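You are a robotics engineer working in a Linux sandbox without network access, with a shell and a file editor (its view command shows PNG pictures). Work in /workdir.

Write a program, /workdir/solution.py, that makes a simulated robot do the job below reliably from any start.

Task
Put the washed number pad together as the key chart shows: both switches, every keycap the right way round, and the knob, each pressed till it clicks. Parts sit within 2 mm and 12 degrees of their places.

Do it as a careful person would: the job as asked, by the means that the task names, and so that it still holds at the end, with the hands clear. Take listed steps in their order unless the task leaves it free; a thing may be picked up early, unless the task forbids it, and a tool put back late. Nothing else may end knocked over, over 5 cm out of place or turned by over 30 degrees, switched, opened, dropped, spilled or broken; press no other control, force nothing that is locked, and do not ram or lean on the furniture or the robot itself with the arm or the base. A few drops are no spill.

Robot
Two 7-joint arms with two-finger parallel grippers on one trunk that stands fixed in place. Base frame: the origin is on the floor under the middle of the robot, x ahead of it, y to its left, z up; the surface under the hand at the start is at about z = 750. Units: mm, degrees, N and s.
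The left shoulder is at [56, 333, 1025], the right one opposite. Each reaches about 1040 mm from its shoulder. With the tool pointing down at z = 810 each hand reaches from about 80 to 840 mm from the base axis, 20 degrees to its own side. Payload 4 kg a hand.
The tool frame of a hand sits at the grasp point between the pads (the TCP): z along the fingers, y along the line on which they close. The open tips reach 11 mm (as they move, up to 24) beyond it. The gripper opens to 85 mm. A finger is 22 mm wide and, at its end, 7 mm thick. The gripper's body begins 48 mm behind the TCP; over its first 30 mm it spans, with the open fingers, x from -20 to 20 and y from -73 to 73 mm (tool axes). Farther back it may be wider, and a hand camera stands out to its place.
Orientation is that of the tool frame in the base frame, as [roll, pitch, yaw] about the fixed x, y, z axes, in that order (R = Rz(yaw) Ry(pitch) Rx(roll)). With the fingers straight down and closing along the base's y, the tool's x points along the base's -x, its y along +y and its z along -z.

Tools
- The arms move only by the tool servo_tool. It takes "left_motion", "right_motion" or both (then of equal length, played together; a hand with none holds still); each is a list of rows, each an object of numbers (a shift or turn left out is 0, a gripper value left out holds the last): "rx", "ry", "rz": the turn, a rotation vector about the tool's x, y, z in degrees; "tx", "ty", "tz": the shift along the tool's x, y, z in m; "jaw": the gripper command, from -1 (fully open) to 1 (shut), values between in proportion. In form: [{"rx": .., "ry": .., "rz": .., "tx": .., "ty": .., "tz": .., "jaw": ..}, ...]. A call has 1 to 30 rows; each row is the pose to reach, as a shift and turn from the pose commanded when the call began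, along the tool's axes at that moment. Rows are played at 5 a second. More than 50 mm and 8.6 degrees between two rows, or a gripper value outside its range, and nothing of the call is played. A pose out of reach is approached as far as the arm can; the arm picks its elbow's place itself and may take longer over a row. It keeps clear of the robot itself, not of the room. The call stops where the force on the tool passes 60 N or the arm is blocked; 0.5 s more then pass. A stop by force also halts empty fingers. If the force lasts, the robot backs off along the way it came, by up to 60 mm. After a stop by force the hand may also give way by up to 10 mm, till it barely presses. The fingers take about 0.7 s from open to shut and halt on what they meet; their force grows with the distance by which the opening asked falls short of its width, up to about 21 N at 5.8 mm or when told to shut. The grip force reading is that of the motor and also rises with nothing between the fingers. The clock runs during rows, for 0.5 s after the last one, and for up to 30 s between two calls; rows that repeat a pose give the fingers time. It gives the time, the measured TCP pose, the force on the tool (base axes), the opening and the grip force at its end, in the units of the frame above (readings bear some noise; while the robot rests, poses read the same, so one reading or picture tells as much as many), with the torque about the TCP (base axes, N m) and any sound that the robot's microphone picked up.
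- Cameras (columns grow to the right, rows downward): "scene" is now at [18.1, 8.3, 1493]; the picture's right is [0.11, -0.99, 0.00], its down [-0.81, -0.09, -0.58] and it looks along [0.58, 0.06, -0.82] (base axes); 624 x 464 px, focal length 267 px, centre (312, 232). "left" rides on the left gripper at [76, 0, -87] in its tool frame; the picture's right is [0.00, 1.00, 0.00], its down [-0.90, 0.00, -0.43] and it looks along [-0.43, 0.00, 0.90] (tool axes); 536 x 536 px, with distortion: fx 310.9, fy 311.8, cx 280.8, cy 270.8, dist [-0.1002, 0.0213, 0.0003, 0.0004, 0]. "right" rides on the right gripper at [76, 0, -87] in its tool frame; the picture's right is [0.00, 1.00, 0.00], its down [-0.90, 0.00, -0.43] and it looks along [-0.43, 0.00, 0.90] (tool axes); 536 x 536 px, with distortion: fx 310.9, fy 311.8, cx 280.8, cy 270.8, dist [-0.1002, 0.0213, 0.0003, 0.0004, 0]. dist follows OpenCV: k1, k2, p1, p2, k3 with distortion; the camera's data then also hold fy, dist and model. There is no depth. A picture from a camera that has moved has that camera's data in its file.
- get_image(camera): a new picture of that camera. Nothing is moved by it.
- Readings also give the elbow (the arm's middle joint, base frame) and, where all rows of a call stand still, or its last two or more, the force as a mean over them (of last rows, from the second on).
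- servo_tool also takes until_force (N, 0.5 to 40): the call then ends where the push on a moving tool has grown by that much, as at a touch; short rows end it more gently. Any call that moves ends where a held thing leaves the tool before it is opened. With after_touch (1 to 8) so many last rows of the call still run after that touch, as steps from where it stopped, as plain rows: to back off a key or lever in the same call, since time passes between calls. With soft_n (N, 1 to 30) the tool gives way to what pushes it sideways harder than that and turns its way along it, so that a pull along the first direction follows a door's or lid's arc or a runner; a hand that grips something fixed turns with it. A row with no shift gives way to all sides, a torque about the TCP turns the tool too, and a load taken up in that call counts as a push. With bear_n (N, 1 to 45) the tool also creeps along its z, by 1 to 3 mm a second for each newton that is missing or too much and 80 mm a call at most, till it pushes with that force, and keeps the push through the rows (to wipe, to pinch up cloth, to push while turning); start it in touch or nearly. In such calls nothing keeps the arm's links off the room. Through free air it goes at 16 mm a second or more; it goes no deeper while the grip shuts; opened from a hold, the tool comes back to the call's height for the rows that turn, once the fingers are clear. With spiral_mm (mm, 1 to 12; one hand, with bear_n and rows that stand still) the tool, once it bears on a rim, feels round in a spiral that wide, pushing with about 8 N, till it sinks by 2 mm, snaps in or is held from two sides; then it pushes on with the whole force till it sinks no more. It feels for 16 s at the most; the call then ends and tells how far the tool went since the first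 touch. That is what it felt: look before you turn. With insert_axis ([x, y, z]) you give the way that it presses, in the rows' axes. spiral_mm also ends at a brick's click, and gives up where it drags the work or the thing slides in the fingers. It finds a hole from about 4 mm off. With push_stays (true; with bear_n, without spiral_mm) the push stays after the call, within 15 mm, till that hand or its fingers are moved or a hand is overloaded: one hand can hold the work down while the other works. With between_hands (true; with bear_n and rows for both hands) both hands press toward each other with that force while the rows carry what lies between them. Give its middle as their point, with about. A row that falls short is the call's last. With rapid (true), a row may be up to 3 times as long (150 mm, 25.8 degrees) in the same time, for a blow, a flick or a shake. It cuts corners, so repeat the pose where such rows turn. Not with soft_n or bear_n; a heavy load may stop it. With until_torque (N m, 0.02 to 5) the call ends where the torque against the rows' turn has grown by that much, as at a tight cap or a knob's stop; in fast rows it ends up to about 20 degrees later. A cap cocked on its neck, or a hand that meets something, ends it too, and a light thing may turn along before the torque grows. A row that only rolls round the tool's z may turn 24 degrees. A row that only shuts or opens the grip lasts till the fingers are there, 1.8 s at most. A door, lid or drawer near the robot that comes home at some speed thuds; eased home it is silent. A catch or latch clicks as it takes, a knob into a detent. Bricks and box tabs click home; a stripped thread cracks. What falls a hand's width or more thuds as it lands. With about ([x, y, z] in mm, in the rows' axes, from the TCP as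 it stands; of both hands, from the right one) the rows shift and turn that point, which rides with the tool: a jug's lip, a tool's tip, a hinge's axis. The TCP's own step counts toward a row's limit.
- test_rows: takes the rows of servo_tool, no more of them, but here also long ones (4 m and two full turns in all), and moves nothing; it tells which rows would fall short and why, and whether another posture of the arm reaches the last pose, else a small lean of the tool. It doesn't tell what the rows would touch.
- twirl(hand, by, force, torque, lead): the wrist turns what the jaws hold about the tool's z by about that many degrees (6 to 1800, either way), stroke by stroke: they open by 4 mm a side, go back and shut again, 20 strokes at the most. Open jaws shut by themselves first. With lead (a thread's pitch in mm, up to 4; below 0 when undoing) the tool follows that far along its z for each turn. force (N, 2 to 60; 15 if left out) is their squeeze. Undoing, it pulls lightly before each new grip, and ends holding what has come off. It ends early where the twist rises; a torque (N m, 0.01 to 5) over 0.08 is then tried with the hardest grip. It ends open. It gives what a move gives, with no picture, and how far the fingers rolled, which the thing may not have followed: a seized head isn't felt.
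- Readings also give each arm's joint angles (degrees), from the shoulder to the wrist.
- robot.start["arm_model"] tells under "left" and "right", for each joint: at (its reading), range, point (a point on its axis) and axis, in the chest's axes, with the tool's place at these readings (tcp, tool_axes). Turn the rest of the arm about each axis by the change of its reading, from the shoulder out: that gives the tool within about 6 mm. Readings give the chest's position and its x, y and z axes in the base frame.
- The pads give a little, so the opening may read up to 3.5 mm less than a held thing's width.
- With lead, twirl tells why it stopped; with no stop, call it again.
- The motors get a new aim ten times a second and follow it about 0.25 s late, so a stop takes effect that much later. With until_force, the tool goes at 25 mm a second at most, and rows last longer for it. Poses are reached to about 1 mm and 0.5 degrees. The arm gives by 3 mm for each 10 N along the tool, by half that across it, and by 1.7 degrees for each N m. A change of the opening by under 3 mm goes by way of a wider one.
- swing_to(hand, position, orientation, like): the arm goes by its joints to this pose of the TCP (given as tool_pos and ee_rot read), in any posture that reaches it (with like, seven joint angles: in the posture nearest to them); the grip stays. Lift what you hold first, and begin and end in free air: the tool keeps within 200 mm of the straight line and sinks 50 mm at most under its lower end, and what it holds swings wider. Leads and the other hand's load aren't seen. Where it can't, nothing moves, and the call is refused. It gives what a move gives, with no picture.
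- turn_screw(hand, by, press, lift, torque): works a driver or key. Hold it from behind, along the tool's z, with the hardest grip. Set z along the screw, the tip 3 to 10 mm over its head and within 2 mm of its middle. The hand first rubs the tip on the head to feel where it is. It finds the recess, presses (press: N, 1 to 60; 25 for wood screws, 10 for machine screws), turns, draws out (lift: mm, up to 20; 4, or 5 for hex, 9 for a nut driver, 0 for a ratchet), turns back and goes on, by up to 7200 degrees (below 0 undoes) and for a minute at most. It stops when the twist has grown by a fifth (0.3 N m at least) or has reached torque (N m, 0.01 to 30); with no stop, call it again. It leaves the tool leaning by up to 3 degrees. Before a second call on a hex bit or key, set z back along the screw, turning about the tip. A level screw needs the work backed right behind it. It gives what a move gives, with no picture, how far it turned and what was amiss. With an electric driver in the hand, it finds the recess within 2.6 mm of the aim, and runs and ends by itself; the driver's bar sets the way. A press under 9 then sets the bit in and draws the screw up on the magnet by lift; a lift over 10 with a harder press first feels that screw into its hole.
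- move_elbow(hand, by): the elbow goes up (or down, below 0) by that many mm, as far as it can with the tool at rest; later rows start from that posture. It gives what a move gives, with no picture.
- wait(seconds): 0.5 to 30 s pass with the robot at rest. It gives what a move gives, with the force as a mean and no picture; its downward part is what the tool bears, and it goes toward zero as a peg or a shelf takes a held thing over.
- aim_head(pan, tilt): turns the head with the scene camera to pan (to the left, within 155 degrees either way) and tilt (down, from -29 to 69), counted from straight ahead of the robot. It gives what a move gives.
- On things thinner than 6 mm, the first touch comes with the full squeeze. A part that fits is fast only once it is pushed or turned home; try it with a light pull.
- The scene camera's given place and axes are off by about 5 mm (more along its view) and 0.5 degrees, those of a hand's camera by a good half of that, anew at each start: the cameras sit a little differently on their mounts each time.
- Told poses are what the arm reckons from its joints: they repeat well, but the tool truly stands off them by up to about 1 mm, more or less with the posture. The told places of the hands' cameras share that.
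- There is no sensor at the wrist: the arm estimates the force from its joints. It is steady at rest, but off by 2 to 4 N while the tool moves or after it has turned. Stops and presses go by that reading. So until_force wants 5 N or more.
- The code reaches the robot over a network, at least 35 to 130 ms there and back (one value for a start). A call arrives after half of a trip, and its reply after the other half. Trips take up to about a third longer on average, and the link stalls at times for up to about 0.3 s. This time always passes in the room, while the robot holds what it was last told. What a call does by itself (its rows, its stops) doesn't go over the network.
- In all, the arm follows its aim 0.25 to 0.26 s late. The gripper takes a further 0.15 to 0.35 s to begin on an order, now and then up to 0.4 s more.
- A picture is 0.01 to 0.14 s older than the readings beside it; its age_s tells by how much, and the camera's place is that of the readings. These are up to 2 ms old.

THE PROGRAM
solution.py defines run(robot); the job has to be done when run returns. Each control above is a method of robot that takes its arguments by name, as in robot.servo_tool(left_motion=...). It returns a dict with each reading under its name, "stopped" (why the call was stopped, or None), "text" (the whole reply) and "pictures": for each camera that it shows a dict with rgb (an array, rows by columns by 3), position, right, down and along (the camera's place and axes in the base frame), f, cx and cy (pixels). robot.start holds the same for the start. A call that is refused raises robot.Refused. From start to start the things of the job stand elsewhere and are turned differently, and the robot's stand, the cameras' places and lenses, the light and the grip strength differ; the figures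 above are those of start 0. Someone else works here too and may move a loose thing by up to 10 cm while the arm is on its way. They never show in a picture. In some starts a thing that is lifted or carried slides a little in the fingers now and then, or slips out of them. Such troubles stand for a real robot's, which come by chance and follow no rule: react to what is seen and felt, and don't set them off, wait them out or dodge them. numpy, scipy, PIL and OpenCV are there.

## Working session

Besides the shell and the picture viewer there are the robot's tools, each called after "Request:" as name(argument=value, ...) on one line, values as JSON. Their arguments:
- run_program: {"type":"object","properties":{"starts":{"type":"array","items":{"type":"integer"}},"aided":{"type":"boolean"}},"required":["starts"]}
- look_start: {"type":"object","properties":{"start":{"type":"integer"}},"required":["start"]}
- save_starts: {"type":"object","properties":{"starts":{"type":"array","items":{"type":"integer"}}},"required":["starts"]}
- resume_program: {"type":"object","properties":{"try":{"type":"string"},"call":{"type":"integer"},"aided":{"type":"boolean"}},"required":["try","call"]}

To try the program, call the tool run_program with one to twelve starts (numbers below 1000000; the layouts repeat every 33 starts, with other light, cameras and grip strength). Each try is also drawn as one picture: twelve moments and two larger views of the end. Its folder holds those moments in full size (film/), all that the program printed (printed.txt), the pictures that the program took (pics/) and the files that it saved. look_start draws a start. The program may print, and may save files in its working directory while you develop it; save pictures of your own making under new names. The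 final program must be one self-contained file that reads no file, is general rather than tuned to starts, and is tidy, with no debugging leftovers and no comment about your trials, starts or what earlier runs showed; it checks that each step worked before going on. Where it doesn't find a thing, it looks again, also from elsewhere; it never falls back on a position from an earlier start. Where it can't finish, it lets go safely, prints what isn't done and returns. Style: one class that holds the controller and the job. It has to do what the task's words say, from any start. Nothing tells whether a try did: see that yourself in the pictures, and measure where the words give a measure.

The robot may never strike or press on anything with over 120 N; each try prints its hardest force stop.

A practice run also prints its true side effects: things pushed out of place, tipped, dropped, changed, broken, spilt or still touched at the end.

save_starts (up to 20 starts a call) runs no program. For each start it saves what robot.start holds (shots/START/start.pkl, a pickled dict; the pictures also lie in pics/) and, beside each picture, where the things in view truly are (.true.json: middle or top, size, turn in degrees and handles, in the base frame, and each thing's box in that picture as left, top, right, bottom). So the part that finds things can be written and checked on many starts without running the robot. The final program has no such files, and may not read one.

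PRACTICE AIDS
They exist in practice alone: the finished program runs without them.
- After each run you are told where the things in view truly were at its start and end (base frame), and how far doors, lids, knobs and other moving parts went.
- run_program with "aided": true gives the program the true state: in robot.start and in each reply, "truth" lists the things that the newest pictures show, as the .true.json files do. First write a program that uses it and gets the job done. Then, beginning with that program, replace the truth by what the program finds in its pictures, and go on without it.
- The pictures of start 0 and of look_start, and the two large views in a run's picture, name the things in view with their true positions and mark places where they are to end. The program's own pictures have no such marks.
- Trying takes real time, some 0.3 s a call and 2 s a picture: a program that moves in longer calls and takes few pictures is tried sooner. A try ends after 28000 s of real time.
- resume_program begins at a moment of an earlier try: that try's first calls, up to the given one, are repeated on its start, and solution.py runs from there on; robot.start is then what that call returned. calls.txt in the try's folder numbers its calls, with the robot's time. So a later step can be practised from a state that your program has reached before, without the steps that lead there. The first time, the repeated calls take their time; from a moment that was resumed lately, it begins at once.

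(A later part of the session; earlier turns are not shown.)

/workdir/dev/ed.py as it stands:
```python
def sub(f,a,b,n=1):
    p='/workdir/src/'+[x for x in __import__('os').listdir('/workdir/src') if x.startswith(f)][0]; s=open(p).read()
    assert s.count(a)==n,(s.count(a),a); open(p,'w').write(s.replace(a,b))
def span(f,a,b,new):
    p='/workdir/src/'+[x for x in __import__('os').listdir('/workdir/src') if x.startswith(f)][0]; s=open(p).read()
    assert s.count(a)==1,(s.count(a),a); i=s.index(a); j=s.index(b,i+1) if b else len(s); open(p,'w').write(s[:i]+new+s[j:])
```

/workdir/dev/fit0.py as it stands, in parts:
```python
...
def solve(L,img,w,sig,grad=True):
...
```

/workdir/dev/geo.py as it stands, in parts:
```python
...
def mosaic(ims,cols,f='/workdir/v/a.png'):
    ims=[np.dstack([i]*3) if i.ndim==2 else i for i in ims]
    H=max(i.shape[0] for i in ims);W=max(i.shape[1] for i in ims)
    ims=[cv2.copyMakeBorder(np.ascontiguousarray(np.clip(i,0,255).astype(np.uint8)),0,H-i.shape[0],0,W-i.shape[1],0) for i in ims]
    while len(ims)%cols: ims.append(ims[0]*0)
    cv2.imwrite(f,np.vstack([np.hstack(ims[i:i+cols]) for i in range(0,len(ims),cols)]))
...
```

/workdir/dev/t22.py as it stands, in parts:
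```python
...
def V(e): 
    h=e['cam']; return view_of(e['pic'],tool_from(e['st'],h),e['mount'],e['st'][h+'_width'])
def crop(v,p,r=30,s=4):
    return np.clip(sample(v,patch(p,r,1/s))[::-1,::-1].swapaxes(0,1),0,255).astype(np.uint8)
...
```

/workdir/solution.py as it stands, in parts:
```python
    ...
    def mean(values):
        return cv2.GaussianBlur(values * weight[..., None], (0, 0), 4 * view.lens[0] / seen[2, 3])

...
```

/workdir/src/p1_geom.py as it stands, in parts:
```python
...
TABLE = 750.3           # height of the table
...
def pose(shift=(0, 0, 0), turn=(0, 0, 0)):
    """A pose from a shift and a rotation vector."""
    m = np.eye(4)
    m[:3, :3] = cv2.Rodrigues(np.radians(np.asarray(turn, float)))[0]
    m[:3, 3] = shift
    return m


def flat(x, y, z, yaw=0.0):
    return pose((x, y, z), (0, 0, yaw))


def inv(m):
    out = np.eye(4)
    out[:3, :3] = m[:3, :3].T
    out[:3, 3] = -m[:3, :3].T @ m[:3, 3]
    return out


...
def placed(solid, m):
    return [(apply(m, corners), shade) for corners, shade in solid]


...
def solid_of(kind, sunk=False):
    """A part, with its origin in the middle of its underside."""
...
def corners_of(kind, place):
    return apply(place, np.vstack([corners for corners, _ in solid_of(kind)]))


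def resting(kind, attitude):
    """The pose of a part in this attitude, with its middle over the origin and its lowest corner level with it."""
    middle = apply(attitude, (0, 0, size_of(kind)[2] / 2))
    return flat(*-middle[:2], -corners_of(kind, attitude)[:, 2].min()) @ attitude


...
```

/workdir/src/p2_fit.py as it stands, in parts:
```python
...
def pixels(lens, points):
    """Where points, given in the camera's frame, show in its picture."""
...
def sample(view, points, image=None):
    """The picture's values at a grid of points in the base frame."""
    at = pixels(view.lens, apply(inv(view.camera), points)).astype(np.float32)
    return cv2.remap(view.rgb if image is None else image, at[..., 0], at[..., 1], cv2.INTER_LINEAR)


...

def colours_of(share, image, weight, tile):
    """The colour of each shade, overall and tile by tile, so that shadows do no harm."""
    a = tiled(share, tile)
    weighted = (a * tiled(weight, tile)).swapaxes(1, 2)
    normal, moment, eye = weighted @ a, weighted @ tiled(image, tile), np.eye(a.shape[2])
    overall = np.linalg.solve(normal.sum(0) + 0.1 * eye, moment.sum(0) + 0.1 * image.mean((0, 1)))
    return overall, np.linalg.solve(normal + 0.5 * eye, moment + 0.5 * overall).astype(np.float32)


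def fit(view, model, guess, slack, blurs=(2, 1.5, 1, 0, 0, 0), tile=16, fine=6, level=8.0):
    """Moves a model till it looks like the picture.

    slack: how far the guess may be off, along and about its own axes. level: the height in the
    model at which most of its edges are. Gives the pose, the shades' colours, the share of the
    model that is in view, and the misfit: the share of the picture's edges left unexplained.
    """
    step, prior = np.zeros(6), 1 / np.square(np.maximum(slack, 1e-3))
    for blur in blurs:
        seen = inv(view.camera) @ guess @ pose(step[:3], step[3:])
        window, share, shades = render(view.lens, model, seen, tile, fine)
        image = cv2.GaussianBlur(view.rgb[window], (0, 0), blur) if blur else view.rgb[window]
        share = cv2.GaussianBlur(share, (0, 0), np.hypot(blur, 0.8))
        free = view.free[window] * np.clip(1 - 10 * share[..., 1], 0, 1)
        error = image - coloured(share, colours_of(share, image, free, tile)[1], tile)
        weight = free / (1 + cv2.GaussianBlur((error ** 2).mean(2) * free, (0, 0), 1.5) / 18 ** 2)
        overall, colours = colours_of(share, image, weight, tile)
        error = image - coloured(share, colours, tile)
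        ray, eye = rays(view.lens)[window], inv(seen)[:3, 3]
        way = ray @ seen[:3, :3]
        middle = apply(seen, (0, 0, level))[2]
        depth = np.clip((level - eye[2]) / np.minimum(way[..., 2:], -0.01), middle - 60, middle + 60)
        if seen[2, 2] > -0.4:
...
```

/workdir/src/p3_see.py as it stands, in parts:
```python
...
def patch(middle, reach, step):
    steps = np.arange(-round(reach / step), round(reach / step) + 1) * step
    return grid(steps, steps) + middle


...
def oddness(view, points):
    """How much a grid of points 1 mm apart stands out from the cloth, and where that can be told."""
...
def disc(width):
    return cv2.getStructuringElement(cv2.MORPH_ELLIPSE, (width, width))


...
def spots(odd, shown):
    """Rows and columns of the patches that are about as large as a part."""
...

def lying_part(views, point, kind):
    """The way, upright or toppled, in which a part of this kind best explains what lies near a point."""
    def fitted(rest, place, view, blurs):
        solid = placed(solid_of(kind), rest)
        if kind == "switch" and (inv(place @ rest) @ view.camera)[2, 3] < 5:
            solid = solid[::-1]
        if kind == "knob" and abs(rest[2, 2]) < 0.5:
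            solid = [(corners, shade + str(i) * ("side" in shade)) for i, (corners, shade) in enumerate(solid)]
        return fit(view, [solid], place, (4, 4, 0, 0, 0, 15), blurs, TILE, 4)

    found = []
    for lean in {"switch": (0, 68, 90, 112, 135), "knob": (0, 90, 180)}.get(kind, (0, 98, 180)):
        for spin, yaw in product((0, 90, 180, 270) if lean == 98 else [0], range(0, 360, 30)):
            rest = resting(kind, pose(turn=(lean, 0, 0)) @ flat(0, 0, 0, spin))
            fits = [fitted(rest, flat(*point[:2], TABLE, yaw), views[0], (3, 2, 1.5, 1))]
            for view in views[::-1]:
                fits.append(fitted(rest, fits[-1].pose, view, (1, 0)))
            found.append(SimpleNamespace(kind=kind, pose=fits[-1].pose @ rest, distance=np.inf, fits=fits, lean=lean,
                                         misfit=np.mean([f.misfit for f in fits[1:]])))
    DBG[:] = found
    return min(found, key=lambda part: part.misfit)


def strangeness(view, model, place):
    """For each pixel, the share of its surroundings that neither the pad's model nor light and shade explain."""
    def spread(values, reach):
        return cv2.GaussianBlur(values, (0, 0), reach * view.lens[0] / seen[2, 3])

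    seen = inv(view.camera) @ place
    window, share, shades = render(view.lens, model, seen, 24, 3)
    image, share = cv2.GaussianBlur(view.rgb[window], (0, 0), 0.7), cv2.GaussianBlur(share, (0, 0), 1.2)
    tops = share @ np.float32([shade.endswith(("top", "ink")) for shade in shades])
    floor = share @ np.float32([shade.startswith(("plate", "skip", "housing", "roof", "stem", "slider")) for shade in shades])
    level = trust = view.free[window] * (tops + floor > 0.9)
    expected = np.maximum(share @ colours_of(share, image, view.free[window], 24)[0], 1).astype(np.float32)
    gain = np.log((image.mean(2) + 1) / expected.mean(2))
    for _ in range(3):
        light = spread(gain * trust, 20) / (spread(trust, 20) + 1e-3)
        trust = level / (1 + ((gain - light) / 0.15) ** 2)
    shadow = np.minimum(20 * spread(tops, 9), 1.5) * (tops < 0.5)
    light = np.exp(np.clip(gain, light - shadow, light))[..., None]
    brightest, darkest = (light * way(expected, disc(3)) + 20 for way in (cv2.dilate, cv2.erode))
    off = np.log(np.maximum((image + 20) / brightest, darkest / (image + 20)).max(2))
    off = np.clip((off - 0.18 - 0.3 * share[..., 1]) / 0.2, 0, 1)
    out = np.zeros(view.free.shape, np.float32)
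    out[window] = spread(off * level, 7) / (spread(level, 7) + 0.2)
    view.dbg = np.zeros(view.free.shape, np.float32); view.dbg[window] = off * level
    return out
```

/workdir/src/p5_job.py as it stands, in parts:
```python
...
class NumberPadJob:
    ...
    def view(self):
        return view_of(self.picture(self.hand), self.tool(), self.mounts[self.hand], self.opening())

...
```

```bash
cd /workdir; awk '/def search/,0' src_bak1/p5_job.py; cat dev/t42.py; cat dev/t43.py; cat dev/t22.py; cat dev/ed.py; cat dev/cur.py
```

```text
    def search(self, kind, round_):
        """Looks for a missing part: round where it was last seen, then all over the table."""
        def doubtful(part):
            due = sum(step[0] == part.kind and step not in self.done for stage in STAGES for step in stage)
            near = cv2.pointPolygonTest(self.work_area, part.pose[:2, 3].tolist(), True) > -110
            return near and part.distance > CLOSE and sum(other.kind == part.kind for other in self.loose) > due

        last = self.last_seen.get(kind, self.pad)
        places = [pose((x, y, 0)) @ self.pad for y in (-330, -110, 110, 330) for x in (-110, 110)]
        for place in [last] + sorted(places, key=lambda p: apart(p, last)):
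            if self.aim((*place[:2, 3], TABLE), 290, facing=180 + 60 * round_, opening=85):
                self.take_in(self.view())
            for part in sorted(filter(doubtful, self.loose), key=lambda p: apart(p.pose, place))[:2] + [None]:
                if any(other.kind == kind for other in self.loose):
                    return
                if part and self.aim(part.pose[:3, 3], 200, opening=85):
                    self.take_in(self.view(), part)
        raise Setback("not found")

    # ------------------------------------------------------------ planning

    def site(self, site, height=0.0):
        return self.pad @ flat(*SITES[site], height)

    def crowding(self, part, tool, opening):
        """By how much the open fingers come too near to other things."""
        fingers = apply(tool, grid((-11, 0, 11), np.outer((-1, 1), opening / 2 + np.array([0, 8])).ravel(), FINGERTIP))
        gaps = [gap_to(fingers, other.pose, size_of(other.kind)).min() for other in self.loose if other is not part]
        return max(0, 4 - min(gaps + [gap_to(fingers, self.pad, PAD_SIZE).min() - 8]))

    def grips(self, part, site):
        """The ways to pick up an upright part, the best first; `direct` ones also reach its site."""
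        place, habit, found = part.pose, habit_of(part.kind), []
        for hand, side, tilt in product(HANDS, range(0, 360, 30 if part.kind == "knob" else 90), TILTS):
            height = habit.grip - min(abs(tilt) / 10, 2)
            tool = fingers_at(place[:3, 3] + (0, 0, height), yaw_of(place) + side, tilt, 5)
            margin = min(self.margin(hand, raised(tool, dz)) for dz in (0, 45))
            if margin < 0:
                continue
            width = size_of(part.kind)[side % 180 == 0]
            cost = abs(tilt) + 12 * self.crowding(part, tool, width + 9) + 6 * (hand != self.hand) + width / 5
            cost += 30 / (margin + 3) + 20 * sum(alike(tool, failed, 15, 20) for failed in self.failed_grips)
            for yaw in {"switch": (0, 180), "knob": (side - 90, side + 90)}.get(part.kind, [0]):
                held = inv(tool) @ place @ flat(0, 0, 0, yaw)
                at_site = min(self.margin(hand, self.site(site, z) @ inv(held)) for z in (0, 25))
                turn = abs(posture(hand, self.site(site) @ inv(held))[0] - posture(hand, tool)[0])
                found.append(SimpleNamespace(hand=hand, tool=tool, held=held, width=width, direct=at_site > 0,
                                             cost=cost + turn / 100 + (30 / (at_site + 3) if at_site > 0 else 60)))
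        return sorted(found, key=lambda grip: grip.cost)

    # ------------------------------------------------------------ handling parts

    def approach(self, part, site):
        """Brings the hand over a part and measures it from there, till place and plan agree."""
        for _ in range(4):
            grips = self.grips(part, site)
            if not grips:
                self.forget(part)
                raise Setback("out of reach")
            self.use(grips[0].hand)
            self.rise()
            self.travel(raised(grips[0].tool, 45), opening=grips[0].width + 14)
            self.take_in(self.view(), part)
            seen = [other for other in self.loose if other.kind == part.kind]
            if not seen:
                break
            before, part = part, min(seen, key=lambda other: apart(other.pose, part.pose))
            if apart(before.pose, part.pose) < 12 and part.distance < CLOSE + 90:
                for grip in self.grips(part, site):
                    if grip.hand == self.hand and alike(self.tool(), grip.tool, 70, 25) and grip.cost < grips[0].cost + 15:
                        return part, grip
        self.failed_grips.append(grips[0].tool)
        raise Setback("not where it was seen")

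    def settle(self, goal):
        """Comes down on a pose in steps, each of which takes up the error left by the one before."""
        for height in (7, 3, 0):
            if not self.move(raised(goal, height)) or self.state[self.hand + "_wrist_force"][2] > 8:
                raise Setback("something is in the way")

    def pick(self, part, grip):
        """Grips a part; gives its pose in the tool's frame."""
        self.failed_grips.append(grip.tool)
        self.move(raised(grip.tool, 16), opening=grip.width + 9)
        self.settle(grip.tool)
        if self.tool()[2, 3] > grip.tool[2, 3] + 2:
            raise Setback("something is under the fingers")
        self.jaw(0)
        NOTE('shut', six(inv(grip.tool) @ self.tool()), self.opening())
        if not -4 < self.opening() - grip.width < 1:
            raise Setback("not gripped")
        self.failed_grips.pop()
        held = grip.held.copy()
        held[[0, 2], 3] = (inv(self.tool()) @ grip.tool @ grip.held)[[0, 2], 3]
        self.forget(part)
        return held

    def carry(self, kind, held, goal):
        """Takes the held part to a pose over the table or the pad."""
        lift = max(CARRY - (self.tool() @ held)[2, 3], 0)
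        arrived = (lift < 3 or self.move(raised(self.tool(), lift), 15)) and self.travel(goal @ inv(held), 30)
        self.last_seen[kind] = self.tool() @ held
        if self.opening() < 5 or not arrived:
            raise Setback("lost on the way")

    def in_hand(self, view, kind, held):
        """Measures the held part: its pose, or None where it has slid in the fingers."""
        guess = self.tool() @ held
        KEEP(kind=kind, guess=guess, held=held)
        along = np.cross(self.tool()[:3, 1], (0, 0, 1))
        fits = [fit(view, [solid_of(kind)], pose(along * slid) @ guess, (1.5, 1.5, 0, 0, 0, 0), tile=8)
                for slid in ([0] if kind in CHART else range(-8, 9, 2))]
        part = min(fits, key=lambda f: f.misfit + 0.1 * (apart(f.pose, guess) > 1.5))
        likeness, key, read = read_legend(view, guess @ flat(0, 0, size_of(kind)[2]), CHART, 3)[0]
        NOTE('held', kind, six(inv(guess) @ part.pose)[:2], part.misfit, likeness, key, six(inv(guess) @ read)[[0, 1, 5]], self.opening())
        if apart(part.pose, guess) > 1.7 or kind in CHART and (key != kind or apart(read, guess) > 1.9):
            return None
        return part.pose

    def set_down(self, kind, held, site):
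        """Puts the held part on a bare place of the table, from where it can be taken to its site."""
        now = self.tool() @ held
        places = np.array([(*p, TABLE) for p in self.bare if cv2.pointPolygonTest(self.work_area, p, True) > 0])
        room = np.min([gap_to(places, self.pad, PAD_SIZE) - 10]
                      + [gap_to(places, part.pose, size_of(part.kind)) for part in self.loose], 0)
        cost = np.linalg.norm(places - now[:3, 3], axis=1) + np.linalg.norm(places - self.pad[:3, 3], axis=1)
        for place in places[np.argsort(cost + 40 * np.maximum(42 - room, 0))][::3]:
            for yaw in (0, 90, -90, 180):
                goal = flat(*place, yaw_of(self.pad) + yaw)
                if min(self.margin(self.hand, raised(goal, dz) @ inv(held)) for dz in (0, 45)) < 3:
                    continue
                part = SimpleNamespace(kind=kind, pose=goal, distance=np.inf, misfit=0)
                if any(grip.direct and grip.cost < 60 for grip in self.grips(part, site)):
                    self.carry(kind, held, raised(goal, CARRY - TABLE))
                    self.move(raised(goal, 12) @ inv(held))
                    self.move(goal @ inv(held), 3, until_force=7)
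                    self.jaw(self.opening() + 10)
                    self.loose.append(part)
                    return
        raise Setback("no bare place on the table")

    def deliver(self, kind, held, site):
        """Takes the held part to its site and lets it go there; tells whether it did."""
        habit, width, just_found = habit_of(kind), self.opening(), False
        for _ in range(3):
            over = self.site(site, CARRY - TABLE - PLATE)
            if self.margin(self.hand, over @ inv(held)) < -3:
                return False
            self.carry(kind, held, over)
            view = self.view()
            seen = self.in_hand(view, kind, held)
            if seen is None or abs(self.opening() - width) > 0.9:
                return False
            if not self.fit_pad(view, self.pad, SimpleNamespace(kind=kind, pose=seen)) and not just_found:
                self.find_pad()
                just_found = True
            elif apart(self.site(site), over) < 8:
                break
        else:
            return False
        held = inv(self.tool()) @ seen
        goal = self.site(site) @ inv(held)
        release = habit.release or self.pad[2, 3] + habit.seat + size_of(kind)[2] + 1.1 - lowest_tip(goal)
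        goal = raised(goal, release)
        if habit.release:
            self.settle(raised(goal, 3 if kind == "switch" else 7))
            self.move(goal, 2)
            NOTE('in', six(inv(self.site(site)) @ self.tool() @ held))
            if self.tool()[2, 3] > goal[2, 3] + 1.3:
                self.servo([{}] * 3, bear_n=8, spiral_mm=3)
        else:
            self.settle(goal)
            if self.in_hand(self.view(), kind, held) is None:
                return False
        NOTE('release', six(inv(self.site(site)) @ self.tool() @ held), self.opening())
        self.jaw(self.opening() + (3.5 if kind == "switch" else 6))
        return True

    def sits(self, view, key):
        """Whether a keycap lies level and the right way round on its switch."""
        face = self.site(key, habit_of(key).seat + size_of(key)[2] + 0.7)
        KEEP(kind=key, face=face)
        likeness, read, place = read_legend(view, face, CHART, 4)[0]
        NOTE('sits', key, likeness, read, six(inv(face) @ place)[[0, 1, 5]])
        return read == key and likeness > 0.55 and apart(place, face) < 2 and abs(yaw_of(inv(face) @ place)) < 12

    def press(self, kind, site, force):
        """Presses on the middle of a part with the shut fingers."""
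        top, options = self.site(site, habit_of(kind).seat + size_of(kind)[2]), []
        for hand, side, tilt in product(HANDS, range(0, 360, 90), (0, 12, -12, 18, -18, 25, -25, -32)):
            tool = fingers_at(top[:3, 3], yaw_of(top) + side, tilt, 9.5)
            if min(self.margin(hand, raised(tool, dz)) for dz in (0, 20)) > 0:
                turn = np.linalg.norm(turn_of(inv(self.tool()) @ tool))
                options.append((abs(tilt) + turn / 8 + 40 * (hand != self.hand), hand, tool))
        if not options:
            raise Setback("out of reach")
        _, hand, tool = min(options, key=lambda o: o[0])
        self.use(hand)
        # The arm gives way outward under a load, so it pushes a little toward its shoulder.
        inward = (SHOULDER * (1, HANDS[hand], 1) - tool[:3, 3]) * (1, 1, 0)
        way = 0.22 * inward / np.linalg.norm(inward) + (0, 0, -0.975)
        clear = self.pad[2, 3] + 25
        self.rise(clear if alike(self.tool(), tool, 45, 20) else CARRY + 8)
        self.travel(raised(tool, clear - lowest_tip(tool)), 20, opening=0)
        self.move(pose(-way * (3.5 if kind in CHART else 6)) @ tool)
        if self.opening() > 3:
            self.jaw(0)
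        start = self.tool()
        self.servo([{}] * 8, bear_n=force, insert_axis=(way @ start[:3, :3]).tolist())
        NOTE('pressed', kind, force, (self.tool() - tool)[:3, 3], self.state[self.hand + "_wrist_force"], self.snaps, self.pops)
        back = -way @ start[:3, :3] * (0.8 * force + 9) / 1000
        self.servo([dict(zip(("tx", "ty", "tz"), (back * share).tolist())) for share in (0.5, 1)])

    def secure(self):
        """Where seated parts were heard to come loose, presses round that place till as many have clicked again."""
        def remoteness(step):
            distance = gap_to(self.popped_at[:3, 3], self.site(step[1]), size_of(step[0]))
            return (distance if distance > 0 else 16) + 40 * pressed.count(step)

        topmost, pressed = {site: (kind, site) for kind, site in self.done}.values(), []
        for _ in range(45):
            if self.snaps - self.pops >= len(self.done):
                return
            step, pops = min(topmost, key=remoteness), self.pops
            self.press(*step, habit_of(step[0]).force + 7 * min(pressed.count(step), 2))
            pressed = pressed + [step] if pops == self.pops else []
        raise Failure("a part has come loose and does not click again")

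    def mount_part(self, part, site):
        """One go at a step: it ends with the part seated, or put down where it is easier to take."""
        part, grip = self.approach(part, site)
        NOTE('grip', part.kind, grip.hand, six(grip.tool @ DOWN), grip.direct, grip.cost, part.misfit)
        held, snaps = self.pick(part, grip), self.snaps
        if not (grip.direct and self.deliver(part.kind, held, site)):
            self.set_down(part.kind, held, site)
            return
        if part.kind in CHART and not self.sits(self.view(), part.kind):
            raise Setback("it fell beside its switch")
        for extra in (0, 6, 12):
            if self.snaps == snaps:
                self.press(part.kind, site, habit_of(part.kind).force + extra)
        if self.snaps == snaps:
            raise Setback("no click")
        self.done.append((part.kind, site))

    def let_go(self):
        """Opens the fingers and lifts them clear."""
        if 5 < self.opening() < 60:
            self.jaw(self.opening() + 6)
        self.rise()

    def do_stage(self, steps):
        tries = dict.fromkeys(steps, 0)
        while (todo := [step for step in steps if step not in self.done]) or self.snaps - self.pops < len(self.done):
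            options = [(min([grip.cost for grip in self.grips(part, site)] + [500]) + 20 * part.misfit, part, (kind, site))
                       for kind, site in todo for part in self.loose if part.kind == kind]
            _, part, step = min(options, key=lambda o: o[0], default=(0, None, (todo or steps)[0]))
            tries[step] += 1 if part else 4
            if tries[step] > 10:
                raise Failure(f"no success with the {step[0]}")
            try:
                self.secure()
                if part:
                    self.mount_part(part, step[1])
                elif todo:
                    self.search(step[0], tries[step] // 8)
            except (Setback, self.robot.Refused) as setback:
                NOTE('SETBACK', setback)
                self.let_go()

    def run(self):
        try:
            self.get_bearings()
            for steps in STAGES:
                self.do_stage(steps)
        except (Setback, Failure) as reason:
            print("Stopped:", reason)
        self.let_go()
        self.park()
        missing = [step for steps in STAGES for step in steps if step not in self.done]
        print("Not done:", missing)


def run(robot):
    NumberPadJob(robot).run()
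import cur
from t22 import *
from multiprocessing import Pool
cv2.setNumThreads(1); cur.DBG=[]; cur.TILE=int(sys.argv[1])
C=[c for c in pickle.load(open('lying.pkl','rb')) if c['truth'] or c['kind'] in('knob','0')]
F=[dict(c,kind=k,truth=None) for i,c in enumerate(pickle.load(open('false.pkl','rb'))) for k in [('8','*','switch','knob','+')[i%5]]]
def work(n):
    c=(C+F)[n]; t0=time.time(); q=lying_part([V(e) for e in c['e']],c['spot'],c['kind'])
    o=min(f.misfit for f in cur.DBG if f.pose[:3,2]@q.pose[:3,2]<0.6)
    return c['name'],c['kind'],c['truth'] and c['truth']['tilt'],q.lean,q.misfit,o,time.time()-t0
if __name__=='__main__':
    with Pool(2) as P: R=P.map(work,range(len(C+F)))
    print(*[f'{r[1]}:{r[2]}>{r[3]} {r[4]:.2f}/{r[5]:.2f}' for r in R[:len(C)]],sep=' | '); print(np.mean([r[6] for r in R]))
    o=sorted(zip(R[len(C):],F),key=lambda x:x[0][4]); print(*[f'{r[1]}>{r[3]} {r[4]:.2f}' for r,c in o[:20]],sep=' | ')
    mosaic([crop(V(c['e'][0]),c['spot'],24,2.5)[...,::-1] for r,c in o[:20]],10)
import cur
from t22 import *
cur.DBG=[]; cur.TILE=16
C=[c for c in pickle.load(open('lying.pkl','rb')) if c['truth'] or c['kind'] in('knob','0')]
ims=[]
for n in (0,1,7,20,38):
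    c=C[n]; q=lying_part([V(e) for e in c['e']],c['spot'],c['kind']); print(c['name'],c['truth']['centre'],c['spot'],[six(f.pose)[[0,1,5]] for f in q.fits])
    for f in q.fits[1:]:
        ims+=[cv2.resize(np.clip(x,0,255).astype(np.uint8)[...,::-1],(140,140)) for x in f.dbg[:2]]
mosaic(ims,8)
from cur import *
def V(e): 
    h=e['cam']; return view_of(e['pic'],tool_from(e['st'],h),e['mount'],e['st'][h+'_width'])
def crop(v,p,r=30,s=4):
    return np.clip(sample(v,patch(p,r,1/s))[::-1,::-1].swapaxes(0,1),0,255).astype(np.uint8)
if __name__=='__main__':
  ims=[]
  for run,p,kind in (('012_start0',(430,-165,760),'+'),('012_start2',(510,-168,758),'switch')):
    L=log(run); n=0
    for i,e in enumerate(L):
        if e['cam']=='scene': continue
        e['mount']=[x for x in L if x['cam']==e['cam']][-1]['mount']
        v=V(e); eye=v.camera[:3,3]
        if sample(v,patch(p,12,6),v.free).min()<0.99 or np.hypot(*(eye-p)[:2])>1.1*(eye[2]-750): continue
        pts=patch((*np.round(eye[:2],-1),TABLE+7),round(1.15*(eye[2]-TABLE),-1),1); odd,sh=oddness(v,pts)
        sp=[pts[j][:2] for j in spots(odd,sh) if np.hypot(*(pts[j]-p)[:2])<25]
        u=upright_part(v,*(sp[0] if sp else p[:2]))
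        print(run,i,eye.round(),sp,u and (u.kind,six(u.pose)[[0,1,5]],round(u.misfit,2)),[(round(a,2),b) for a,b,c in read_legend(v,flat(*p[:2],760.5),CHART)[:2]])
        ims.append(crop(v,p)); n+=1
        if n>=6: break
  mosaic(ims,6)
def sub(f,a,b,n=1):
    p='/workdir/src/'+[x for x in __import__('os').listdir('/workdir/src') if x.startswith(f)][0]; s=open(p).read()
    assert s.count(a)==n,(s.count(a),a); open(p,'w').write(s.replace(a,b))
def span(f,a,b,new):
    p='/workdir/src/'+[x for x in __import__('os').listdir('/workdir/src') if x.startswith(f)][0]; s=open(p).read()
    assert s.count(a)==1,(s.count(a),a); i=s.index(a); j=s.index(b,i+1) if b else len(s); open(p,'w').write(s[:i]+new+s[j:])
import glob,pickle,json,sys,time
NOTE=print
for _f in sorted(glob.glob('/workdir/src/p[0-9]*.py')): exec(compile(open(_f).read(),_f,'exec'))
np.set_printoptions(precision=2,suppress=True,linewidth=170)
from geo import mosaic,gam
def six(m): return np.r_[m[:3,3],turn_of(m)]
def start(i): return pickle.load(open(f'/workdir/shots/{i}/start.pkl','rb'))
def truth(i):
    d={}
    for f in glob.glob(f'/workdir/shots/{i}/pics/*.true.json'):
        j=json.load(open(f))
        for t in (j if isinstance(j,list) else j.get('things',j)): d[t['name']+str(t['centre'])]=t
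    return list(d.values())
def tool_from(st,h):
    m=np.eye(4); m[:3,:3]=Rotation.from_euler('xyz', st[h+'_ee_rot'], degrees=True).as_matrix(); m[:3,3]=st[h+'_tool_pos']; return m
def log(r): return pickle.load(open(f'/workdir/runs/{r}/log.pkl','rb'))
MOUNT0=np.array([[-0.0002478761856125295, -0.9001890405517655, -0.43549928797632786, 77.62077116183063], [0.9999949000783099, -0.0016097995969408141, 0.0027583260555242785, 0.5342363456543576], [-0.0031840814637036402, -0.4354963832407218, 0.9001848486891361, -89.7501353979754], [0.0, 0.0, 0.0, 1.0]])
def hview(p,st,h,mount):
    w=st[h+'_width']/2; t=tip_of(2*w); free=np.ones((536,536),np.float32); L=lens_of(p)
    for g in (1,-1):
        P=[(x,g*y,z) for x in(-12,12) for y,z in((w-1,t),(w+9,t),(w-1,t-60),(w+45,t-45))]
        cv2.fillConvexPoly(free,cv2.convexHull(pixels(L,apply(inv(mount),P)).astype(np.int32)),0)
    free[390:]=0
    return SimpleNamespace(rgb=p['rgb'].astype(np.float32),lens=L,camera=tool_from(st,h)@mount,free=free)
def sview(p): return SimpleNamespace(rgb=p['rgb'].astype(np.float32),lens=lens_of(p),camera=camera_of(p),free=np.ones(p['rgb'].shape[:2],np.float32))
NAMES=dict(zip('lock divide times minus plus enter zero one two three four five six seven eight nine loose dot point'.split(),['Num','/','*','-','+','Enter']+list('0123456789')+['switch','.','.']))
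def kind_of(t): return NAMES.get(t['name'].split()[0],'knob' if 'knob' in t['name'] else None)
```

```bash
cd /workdir/dev; cat > t44.py <<'E'
import cur
from t22 import *
C=[c for c in pickle.load(open('lying.pkl','rb')) if c['truth'] or c['kind'] in('knob','0')]
F=pickle.load(open('false.pkl','rb'))
print(len(C),len(F))
def shadowless(view, point):
    ground=np.median(sample(view,patch(point,35,2)).reshape(-1,3),0)
    hue=lambda c:(c+8)/(c+8).sum(-1,keepdims=True)
    d=hue(ground)-1/3
    t=(hue(cv2.GaussianBlur(view.rgb,(0,0),0.6))-1/3)@d/(d@d)
    c=np.clip((t-0.45)/0.3,0,1)[...,None]
    return SimpleNamespace(**{**vars(view),'rgb':(c*ground+(1-c)*view.rgb).astype(np.float32)})
if __name__=='__main__':
  ims=[]
  for c in C[::2][:20]+F[::5][:10]:
    v=V(c['e'][0]); ims+=[crop(v,c['spot'],24,2.5)[...,::-1],crop(shadowless(v,c['spot']),c['spot'],24,2.5)[...,::-1]]
  mosaic(ims,10)
E
python3 t44.py
```

```text
39 48
```

View /workdir/v/a.png

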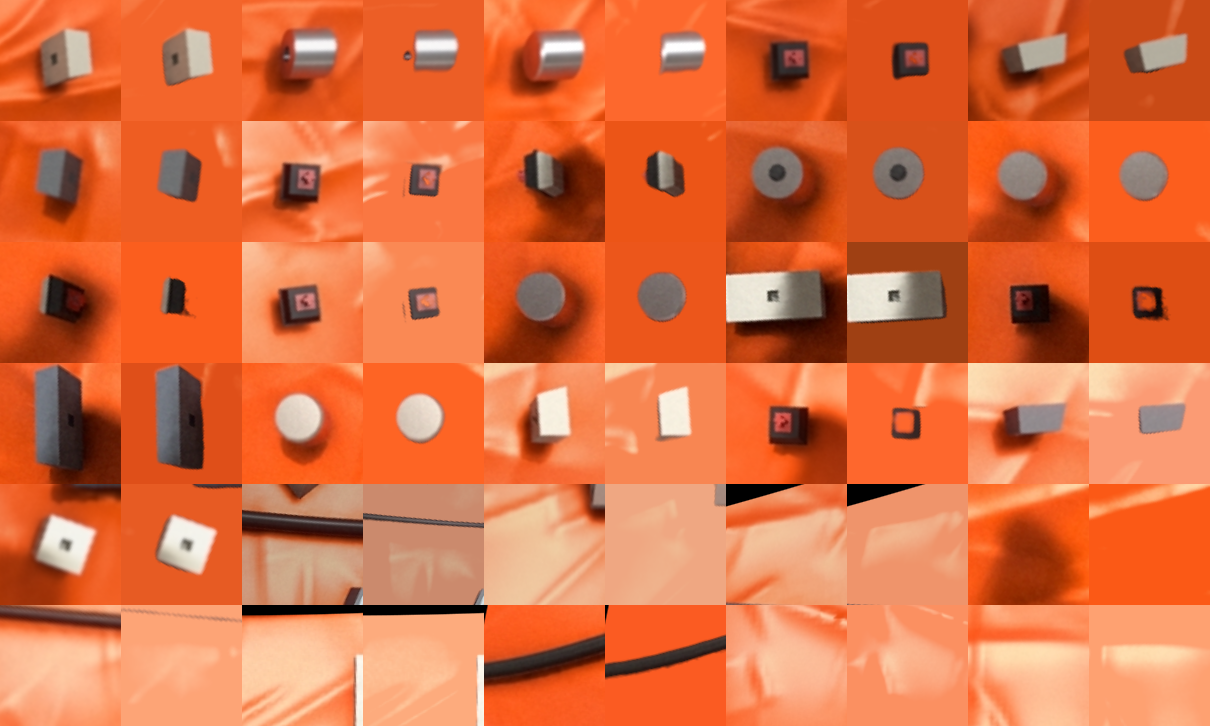

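```bash
cd /workdir/dev; cat > e1.py <<'E'
from ed import *
sub('p2','''def colours_of(share, image, weight, tile):
    """The colour of each shade, overall and tile by tile, so that shadows do no harm."""''','''def colours_of(share, image, weight, tile, even=0.5):
    """The colour of each shade, overall and tile by tile, so that shadows do no harm.

    even: how firmly the shades other than the ground keep to their overall colours.
    """''')
sub('p2','''    return overall, np.linalg.solve(normal + 0.5 * eye, moment + 0.5 * overall).astype(np.float32)''','''    pull = np.diag([0.5] + [even] * (len(eye) - 1))
    return overall, np.linalg.solve(normal + pull, moment + pull @ overall).astype(np.float32)''')
sub('p2','tile=16, fine=6, level=8.0):','tile=16, fine=6, level=8.0, even=0.5):')
sub('p2','colours_of(share, image, free, tile)[1]','colours_of(share, image, free, tile, even)[1]')
sub('p2','colours_of(share, image, weight, tile)\n','colours_of(share, image, weight, tile, even)\n')
sub('p3','blurs, TILE, 4)','blurs, TILE, 4, even=EVEN)')
E
python3 e1.py
cat > t42.py <<'E'
import cur
from t22 import *
from multiprocessing import Pool
cv2.setNumThreads(1); cur.DBG=[]; cur.TILE=int(sys.argv[1]); cur.EVEN=float(sys.argv[2])
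C=[c for c in pickle.load(open('lying.pkl','rb')) if c['truth'] or c['kind'] in('knob','0')]
F=[dict(c,kind=k,truth=None) for i,c in enumerate(pickle.load(open('false.pkl','rb'))) for k in [('8','*','switch','knob','+')[i%5]]]
def work(n):
    c=(C+F)[n]; t0=time.time(); q=lying_part([V(e) for e in c['e']],c['spot'],c['kind'])
    o=min(f.misfit for f in cur.DBG if f.pose[:3,2]@q.pose[:3,2]<0.6)
    for f in cur.DBG:
        for g in f.fits: g.dbg=None
    return c['name'],c['kind'],c['truth'] and c['truth']['tilt'],q.lean,q.misfit,o,time.time()-t0,list(cur.DBG)
if __name__=='__main__':
    with Pool(2) as P: R=P.map(work,range(len(C+F)))
    pickle.dump(R,open('R42.pkl','wb'))
    print(*[f'{r[1]}:{r[2]}>{r[3]} {r[4]:.2f}/{r[5]:.2f}' for r in R[:len(C)]],sep=' | '); print(np.mean([r[6] for r in R]))
    o=sorted(zip(R[len(C):],F),key=lambda x:x[0][4]); print(*[f'{r[1]}>{r[3]} {r[4]:.2f}' for r,c in o[:20]],sep=' | ')
    mosaic([crop(V(c['e'][0]),c['spot'],24,2.5)[...,::-1] for r,c in o[:20]],10)
E
export OMP_NUM_THREADS=1 OPENBLAS_NUM_THREADS=1; time python3 t42.py 12 100
```

```text
8:98>98 0.33/1.03 | /:98>98 0.42/0.88 | knob:None>90 0.22/0.23 | knob:None>180 0.30/0.63 | knob:None>90 0.30/0.34 | switch:112>112 0.19/0.20 | switch:0>0 0.27/0.64 | *:98>98 0.48/0.99 | 4:98>98 0.41/0.80 | 4:98>98 0.34/0.77 | Num:98>98 0.23/0.90 | switch:112>112 0.12/0.38 | switch:0>0 0.38/0.57 | switch:68>68 0.28/0.46 | switch:90>90 0.16/0.47 | knob:None>90 0.23/0.24 | knob:None>180 0.15/0.61 | knob:None>90 0.20/0.25 | knob:None>0 0.28/0.35 | -:98>98 0.27/0.75 | switch:68>112 0.30/0.36 | switch:68>68 0.22/0.48 | switch:0>0 0.30/0.74 | knob:None>90 0.43/0.44 | knob:None>0 0.35/0.52 | 8:98>98 0.12/0.74 | 0:None>180 0.68/0.96 | switch:112>112 0.21/0.53 | switch:0>0 0.22/0.74 | +:98>98 0.33/1.12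 | +:98>98 0.21/1.00 | knob:None>90 0.29/0.30 | knob:None>0 0.20/0.39 | -:98>98 0.40/0.77 | 7:98>98 0.35/1.01 | switch:68>90 0.20/0.45 | switch:0>0 0.26/0.76 | switch:135>135 0.22/0.50 | *:98>98 0.71/1.08
0.8426280323116259
8>180 0.20 | switch>112 0.21 | switch>112 0.28 | 8>98 0.31 | knob>90 0.31 | 8>0 0.35 | 8>0 0.40 | *>180 0.41 | switch>0 0.43 | knob>90 0.45 | switch>68 0.46 | switch>135 0.47 | *>98 0.49 | knob>90 0.50 | knob>90 0.50 | +>98 0.51 | switch>112 0.51 | 8>98 0.53 | knob>90 0.56 | 8>98 0.56
real	0m38.993s
user	1m13.388s
sys	0m0.404s
```

```bash
cd /workdir/dev; sed -i 's/cur.TILE=16/cur.TILE=12; cur.EVEN=100/; s/for n in (0,1,7,20,38)/for n in (5,20,35,38,26,7,23,2)/' t43.py; sed -i "s/c\['truth'\]\['centre'\]/c['truth'] and c['truth']['centre']/" t43.py; python3 t43.py
```

```text
0:192 [473.0, 21.0, 756.0] [472.   20.  755.4] [array([472.63,  20.63, 140.39]), array([473.26,  20.77, 136.74]), array([472.97,  20.92, 137.25])]
8:219 [599.0, -38.0, 758.0] [599.  -35.  755.4] [array([599.61, -34.78, 171.19]), array([599.34, -33.63, 173.81]), array([599.61, -33.91, 173.39])]
14:100 [853.0, 21.0, 758.0] [856.   21.  755.4] [array([855.66,  20.69, -85.65]), array([855.61,  20.7 , -85.06]), array([855.7 ,  20.64, -85.04])]
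14:270 [718.0, 239.0, 758.0] [717.  240.  755.4] [array([716.74, 240.1 , -88.19]), array([717.14, 238.52, -88.54]), array([717.08, 239.67, -87.19])]
11:124 None [ 587.  -174.   755.4] [array([ 587.27, -172.08,   93.82]), array([ 587.55, -171.5 ,   93.44]), array([ 587.75, -170.75,   93.57])]
0:341 [477.0, 130.0, 758.0] [476.  131.  755.4] [array([476.44, 130.72, -86.07]), array([477.26, 129.19, -87.05]), array([476.91, 130.2 , -85.58])]
11:43 None [578.   38.  755.4] [array([577.95,  36.74,  -0.54]), array([578.25,  37.52,  -2.01]), array([578.4 ,  36.75,  -1.56])]
0:116 None [548.  308.  755.4] [array([ 548.06,  308.78, -179.81]), array([ 548.2 ,  308.31, -178.1 ]), array([ 548.36,  308.74, -178.85])]
```

View /workdir/v/a.png

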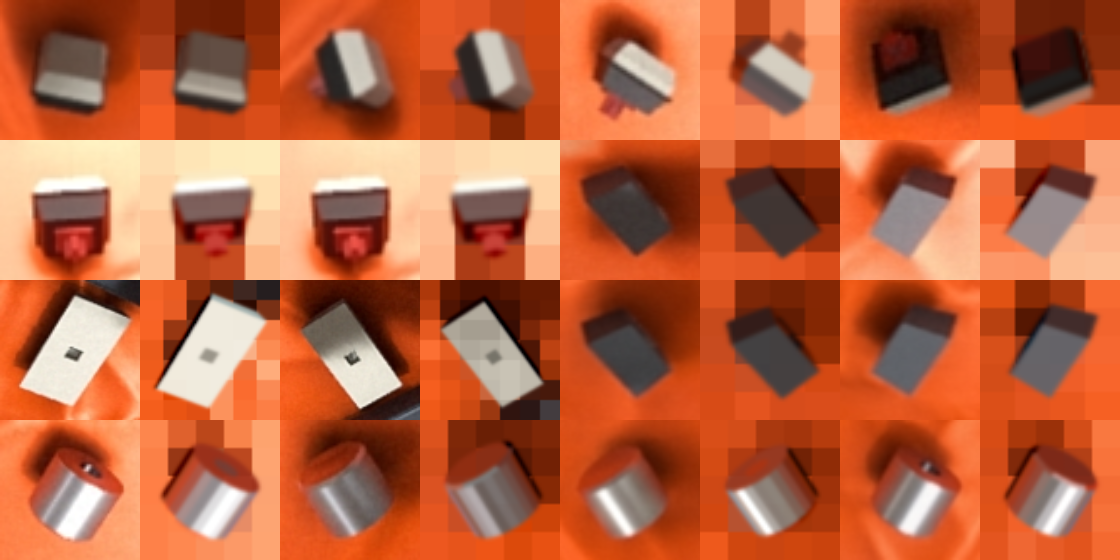

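```bash
cd /workdir/dev; cat > e2.py <<'E'
from ed import *
span('p3','def lying_part(','def strangeness(','''def foreignness(view, kind, place):
    """By how much the hue inside a part's outline is farther from the cloth's than the hue round it."""
    inside = np.zeros(view.free.shape, np.uint8)
    outline = pixels(view.lens, corners_of(kind, inv(view.camera) @ place))
    cv2.fillConvexPoly(inside, cv2.convexHull(outline.astype(np.int32)), 1)
    around = cv2.dilate(inside, disc(25)) - cv2.dilate(inside, disc(9))
    grey = (view.rgb[..., 2] + 15) / (view.rgb[..., 0] + 15)
    return np.quantile(grey[inside > 0], 0.8) - np.quantile(grey[around > 0], 0.85) if inside.any() else 0.0


def lying_part(views, point, kind, expected):
    """The way, upright or toppled, in which a part of this kind best explains what lies near a point."""
    def fitted(rest, place, view, blurs):
        solid = placed(solid_of(kind), rest)
        if kind == "switch" and (inv(place @ rest) @ view.camera)[2, 3] < 5:
            solid = solid[::-1]
        if kind == "knob" and abs(rest[2, 2]) < 0.5:
            solid = [(corners, shade + str(i) * ("side" in shade)) for i, (corners, shade) in enumerate(solid)]
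        found = fit(view, [solid], place, (4, 4, 0, 0, 0, 15), blurs, tile=12, fine=4, even=100)
        dark, light = (max([colour[0] for shade, colour in found.colours.items() if shade.startswith(name)], default=0)
                       for name in (("housing", "foot") if kind == "switch" else ("socket", "under")))
        if dark > 0 and light > 0:
            found.misfit += 0.2 * np.clip(dark / light - 0.85, -0.3, 0.3)
        return found

    ways = []
    for lean in {"switch": (0, 68, 90, 112, 135), "knob": (0, 90, 180)}.get(kind, (0, 98, 180)):
        for spin, yaw in product((0, 90, 180, 270) if lean == 98 else [0], range(0, 360, 30)):
            rest = resting(kind, pose(turn=(lean, 0, 0)) @ flat(0, 0, 0, spin))
            fits = [fitted(rest, flat(*point[:2], TABLE, yaw), views[0], (3, 2, 1.5, 1))]
            for view in views[::-1]:
                fits.append(fitted(rest, fits[-1].pose, view, (1, 0)))
            ways.append(SimpleNamespace(kind=kind, pose=fits[-1].pose @ rest, distance=np.inf, fits=fits, lean=lean,
                                        misfit=np.mean([f.misfit for f in fits[1:]])))
    DBG[:] = ways
    return min(ways, key=lambda part: part.misfit - 0.03 * part.pose[:3, 2] @ expected[:3, 2])


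''')
E
python3 e2.py
cat > t42.py <<'E'
import cur
from t22 import *
from multiprocessing import Pool
cv2.setNumThreads(1); cur.DBG=[]
C=[c for c in pickle.load(open('lying.pkl','rb')) if c['truth'] or c['kind'] in('knob','0')]
F=[dict(c,kind=k,truth=None) for i,c in enumerate(pickle.load(open('false.pkl','rb'))) for k in [('8','*','switch','knob','+')[i%5]]]
def work(n):
    c=(C+F)[n]; t0=time.time(); vs=[V(e) for e in c['e']]; q=lying_part(vs,c['spot'],c['kind'],np.eye(4))
    o=min(f.misfit for f in cur.DBG if f.pose[:3,2]@q.pose[:3,2]<0.6)
    ims=[cv2.resize(np.clip(x,0,255).astype(np.uint8)[...,::-1],(100,100)) for f in q.fits[1:] for x in f.dbg[:2]]
    return c['name'],c['kind'],c['truth'] and c['truth']['tilt'],q.lean,q.misfit,o,[foreignness(v,c['kind'],q.pose) for v in vs],ims
if __name__=='__main__':
    with Pool(2) as P: R=P.map(work,range(len(C+F)))
    print(*[f'{r[1]}:{r[2]}>{r[3]} {r[4]:.2f}/{r[5]:.2f} f{np.mean(r[6]):.2f}' for r in R[:len(C)]],sep=' | ')
    o=sorted(zip(R[len(C):],F),key=lambda x:-np.mean(x[0][6])); print(*[f'{r[1]}>{r[3]} {r[4]:.2f} f{np.mean(r[6]):.2f}' for r,c in o[:12]],sep=' | ')
    mosaic([cv2.resize(crop(V(c['e'][0]),c['spot'],24,2.5)[...,::-1],(100,100)) for r,c in o[:12]]+[i for r in R[:len(C)] if r[1]=='knob' and r[3]==90 or r[1]=='switch' and r[3] for i in r[7]],12)
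E
export OMP_NUM_THREADS=1 OPENBLAS_NUM_THREADS=1; time python3 t42.py
```

```text
8:98>98 0.30/1.04 f0.61 | /:98>98 0.39/0.88 f0.80 | knob:None>90 0.23/0.25 f0.70 | knob:None>180 0.24/0.63 f0.73 | knob:None>90 0.31/0.36 f0.71 | switch:112>112 0.16/0.26 f0.69 | switch:0>0 0.25/0.67 f0.49 | *:98>98 0.48/0.99 f0.82 | 4:98>98 0.41/0.79 f0.66 | 4:98>98 0.33/0.74 f0.62 | Num:98>98 0.21/0.88 f0.74 | switch:112>112 0.06/0.36 f0.53 | switch:0>0 0.44/0.54 f0.30 | switch:68>68 0.26/0.52 f0.36 | switch:90>90 0.10/0.52 f0.59 | knob:None>90 0.21/0.26 f0.61 | knob:None>180 0.09/0.61 f0.61 | knob:None>90 0.17/0.27 f0.61 | knob:None>0 0.28/0.38 f0.58 | -:98>98 0.27/0.75 f0.71 | switch:68>90 0.30/0.36 f0.53 | switch:68>68 0.16/0.54 f0.56 | switch:0>0 0.30/0.75 f0.35 | knob:None>90 0.42/0.46 f0.61 | knob:None>0 0.35/0.52 f0.64 | 8:98>98 0.09/0.73 f0.58 | 0:None>180 0.64/0.96 f0.49 | switch:112>112 0.15/0.59 f0.60 | switch:0>0 0.22/0.69 f0.42 | +:98>98 0.31/1.15 f0.77 | +:98>98 0.18/0.97 f0.83 | knob:None>90 0.28/0.33 f0.54 | knob:None>0 0.20/0.39 f0.62 | -:98>98 0.43/0.76 f0.52 | 7:98>98 0.33/0.98 f0.46 | switch:68>68 0.17/0.32 f0.08 | switch:0>0 0.30/0.71 f0.21 | switch:135>135 0.22/0.53 f0.42 | *:98>98 0.71/1.07 f0.50
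8>180 0.14 f0.75 | +>98 0.60 f0.59 | switch>68 0.22 f0.47 | *>98 1.10 f0.45 | switch>68 0.47 f0.33 | switch>68 0.60 f0.31 | 8>98 1.32 f0.31 | +>98 1.82 f0.21 | knob>90 0.67 f0.17 | 8>98 0.31 f0.06 | knob>90 0.68 f0.05 | knob>90 0.47 f0.05
real	0m36.391s
user	1m11.164s
sys	0m0.203s
```

View /workdir/v/a.png

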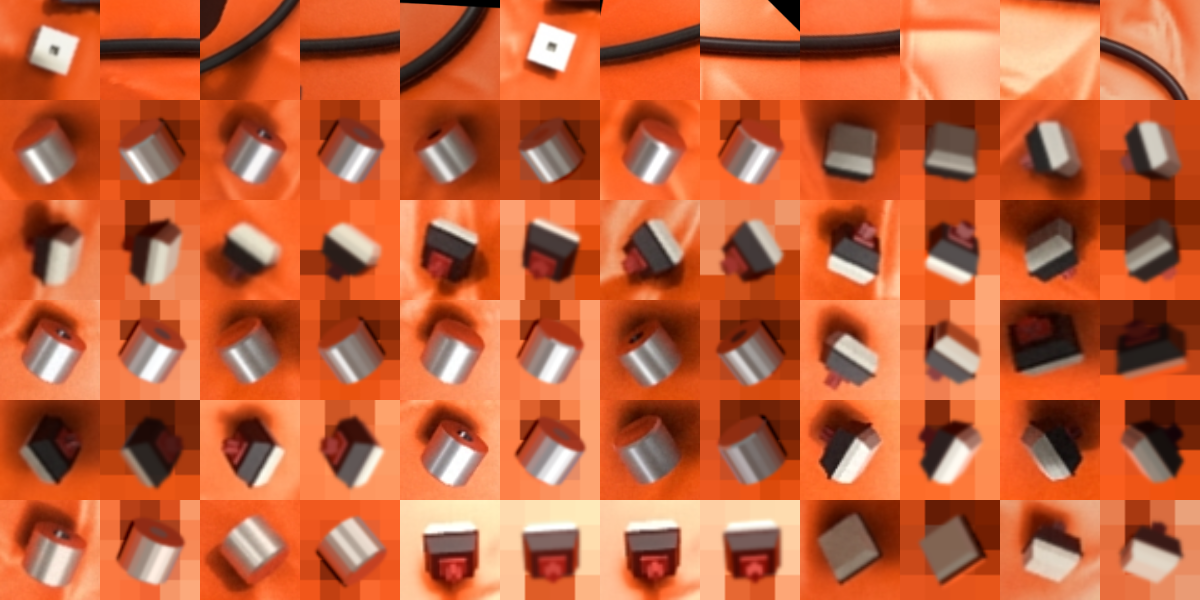

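```bash
cd /workdir/dev; cat > t45.py <<'E'
from t22 import *
C=[c for c in pickle.load(open('lying.pkl','rb')) if c['truth'] or c['kind'] in('knob','0')]
F=pickle.load(open('false.pkl','rb'))
def has(c):
    o=''
    for e in c['e']:
        v=V(e); eye=v.camera[:3,3]
        pts=patch((*np.round(eye[:2],-1),TABLE+7),round(1.15*(eye[2]-TABLE),-1),1); odd,sh=oddness(v,pts)
        o+=str(len([1 for j in spots(odd,sh) if np.hypot(*(pts[j]-c['spot'])[:2])<16]))
    return o
print([has(c) for c in C]); h=[has(c) for c in F]; print(h)
mosaic([crop(V(c['e'][0]),c['spot'],24,2.5)[...,::-1] for c,x in zip(F,h) if x.strip('0')],10)
E
python3 t45.py; cat t39.py
```

```text
['11', '11', '11', '11', '11', '11', '11', '11', '11', '11', '11', '11', '11', '11', '11', '11', '11', '11', '11', '11', '11', '11', '11', '11', '11', '11', '11', '11', '11', '11', '11', '11', '11', '11', '11', '11', '11', '11', '11']
['1', '1', '1', '1', '1', '1', '1', '1', '1', '1', '1', '1', '1', '1', '1', '1', '1', '1', '1', '1', '1', '1', '1', '1', '1', '1', '1', '1', '1', '1', '1', '1', '1', '1', '1', '1', '1', '1', '1', '1', '1', '1', '1', '1', '1', '1', '1', '1']
from t22 import *
S=pickle.load(open('stray.pkl','rb')); ims=[]
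def J(e):
    job=NumberPadJob(SimpleNamespace(start={})); job.pad=e['pad']; job.done=e['done']; return job
if __name__=='__main__':
  for c in S:
    job=J(c['e'][1]); Vs=[V(e) for e in c['e']]
    P=np.vstack([apply(job.pad, grid(np.arange(-46, 47, 2), np.arange(-68, 69, 2), z)) for z in (10,15,20)])
    M=[strangeness(v,job.pad_model(),job.pad) for v in Vs]; sc=np.sqrt(np.prod([sample(v,P,m) for v,m in zip(Vs,M)],0))
    d=np.min([np.linalg.norm(P[...,:2]-t[1][:2],axis=2) for t in c['strays']],0); err=d.ravel()[sc.argmax()]
    print(c['name'],*[f'{t[0]}/{t[1][2]:.0f}/{t[2]}' for t in c['strays']],f'e{err:.0f} {sc[d<10].max():.2f} {sc[d>32].max():.2f}',end=' | ')
    if err>7 and c['strays'][0][2] and len(ims)<16:
        for v in Vs:
            g=apply(job.pad,grid(np.arange(-52,52,.66),np.arange(75,-75,-.66),14)); ims.append(np.clip(sample(v,g),0,255).astype(np.uint8)[...,::-1].copy())
            ims.append(cv2.cvtColor(np.clip(sample(v,g,v.dbg)*255,0,255).astype(np.uint8),cv2.COLOR_GRAY2BGR))
  mosaic(ims,8)
```

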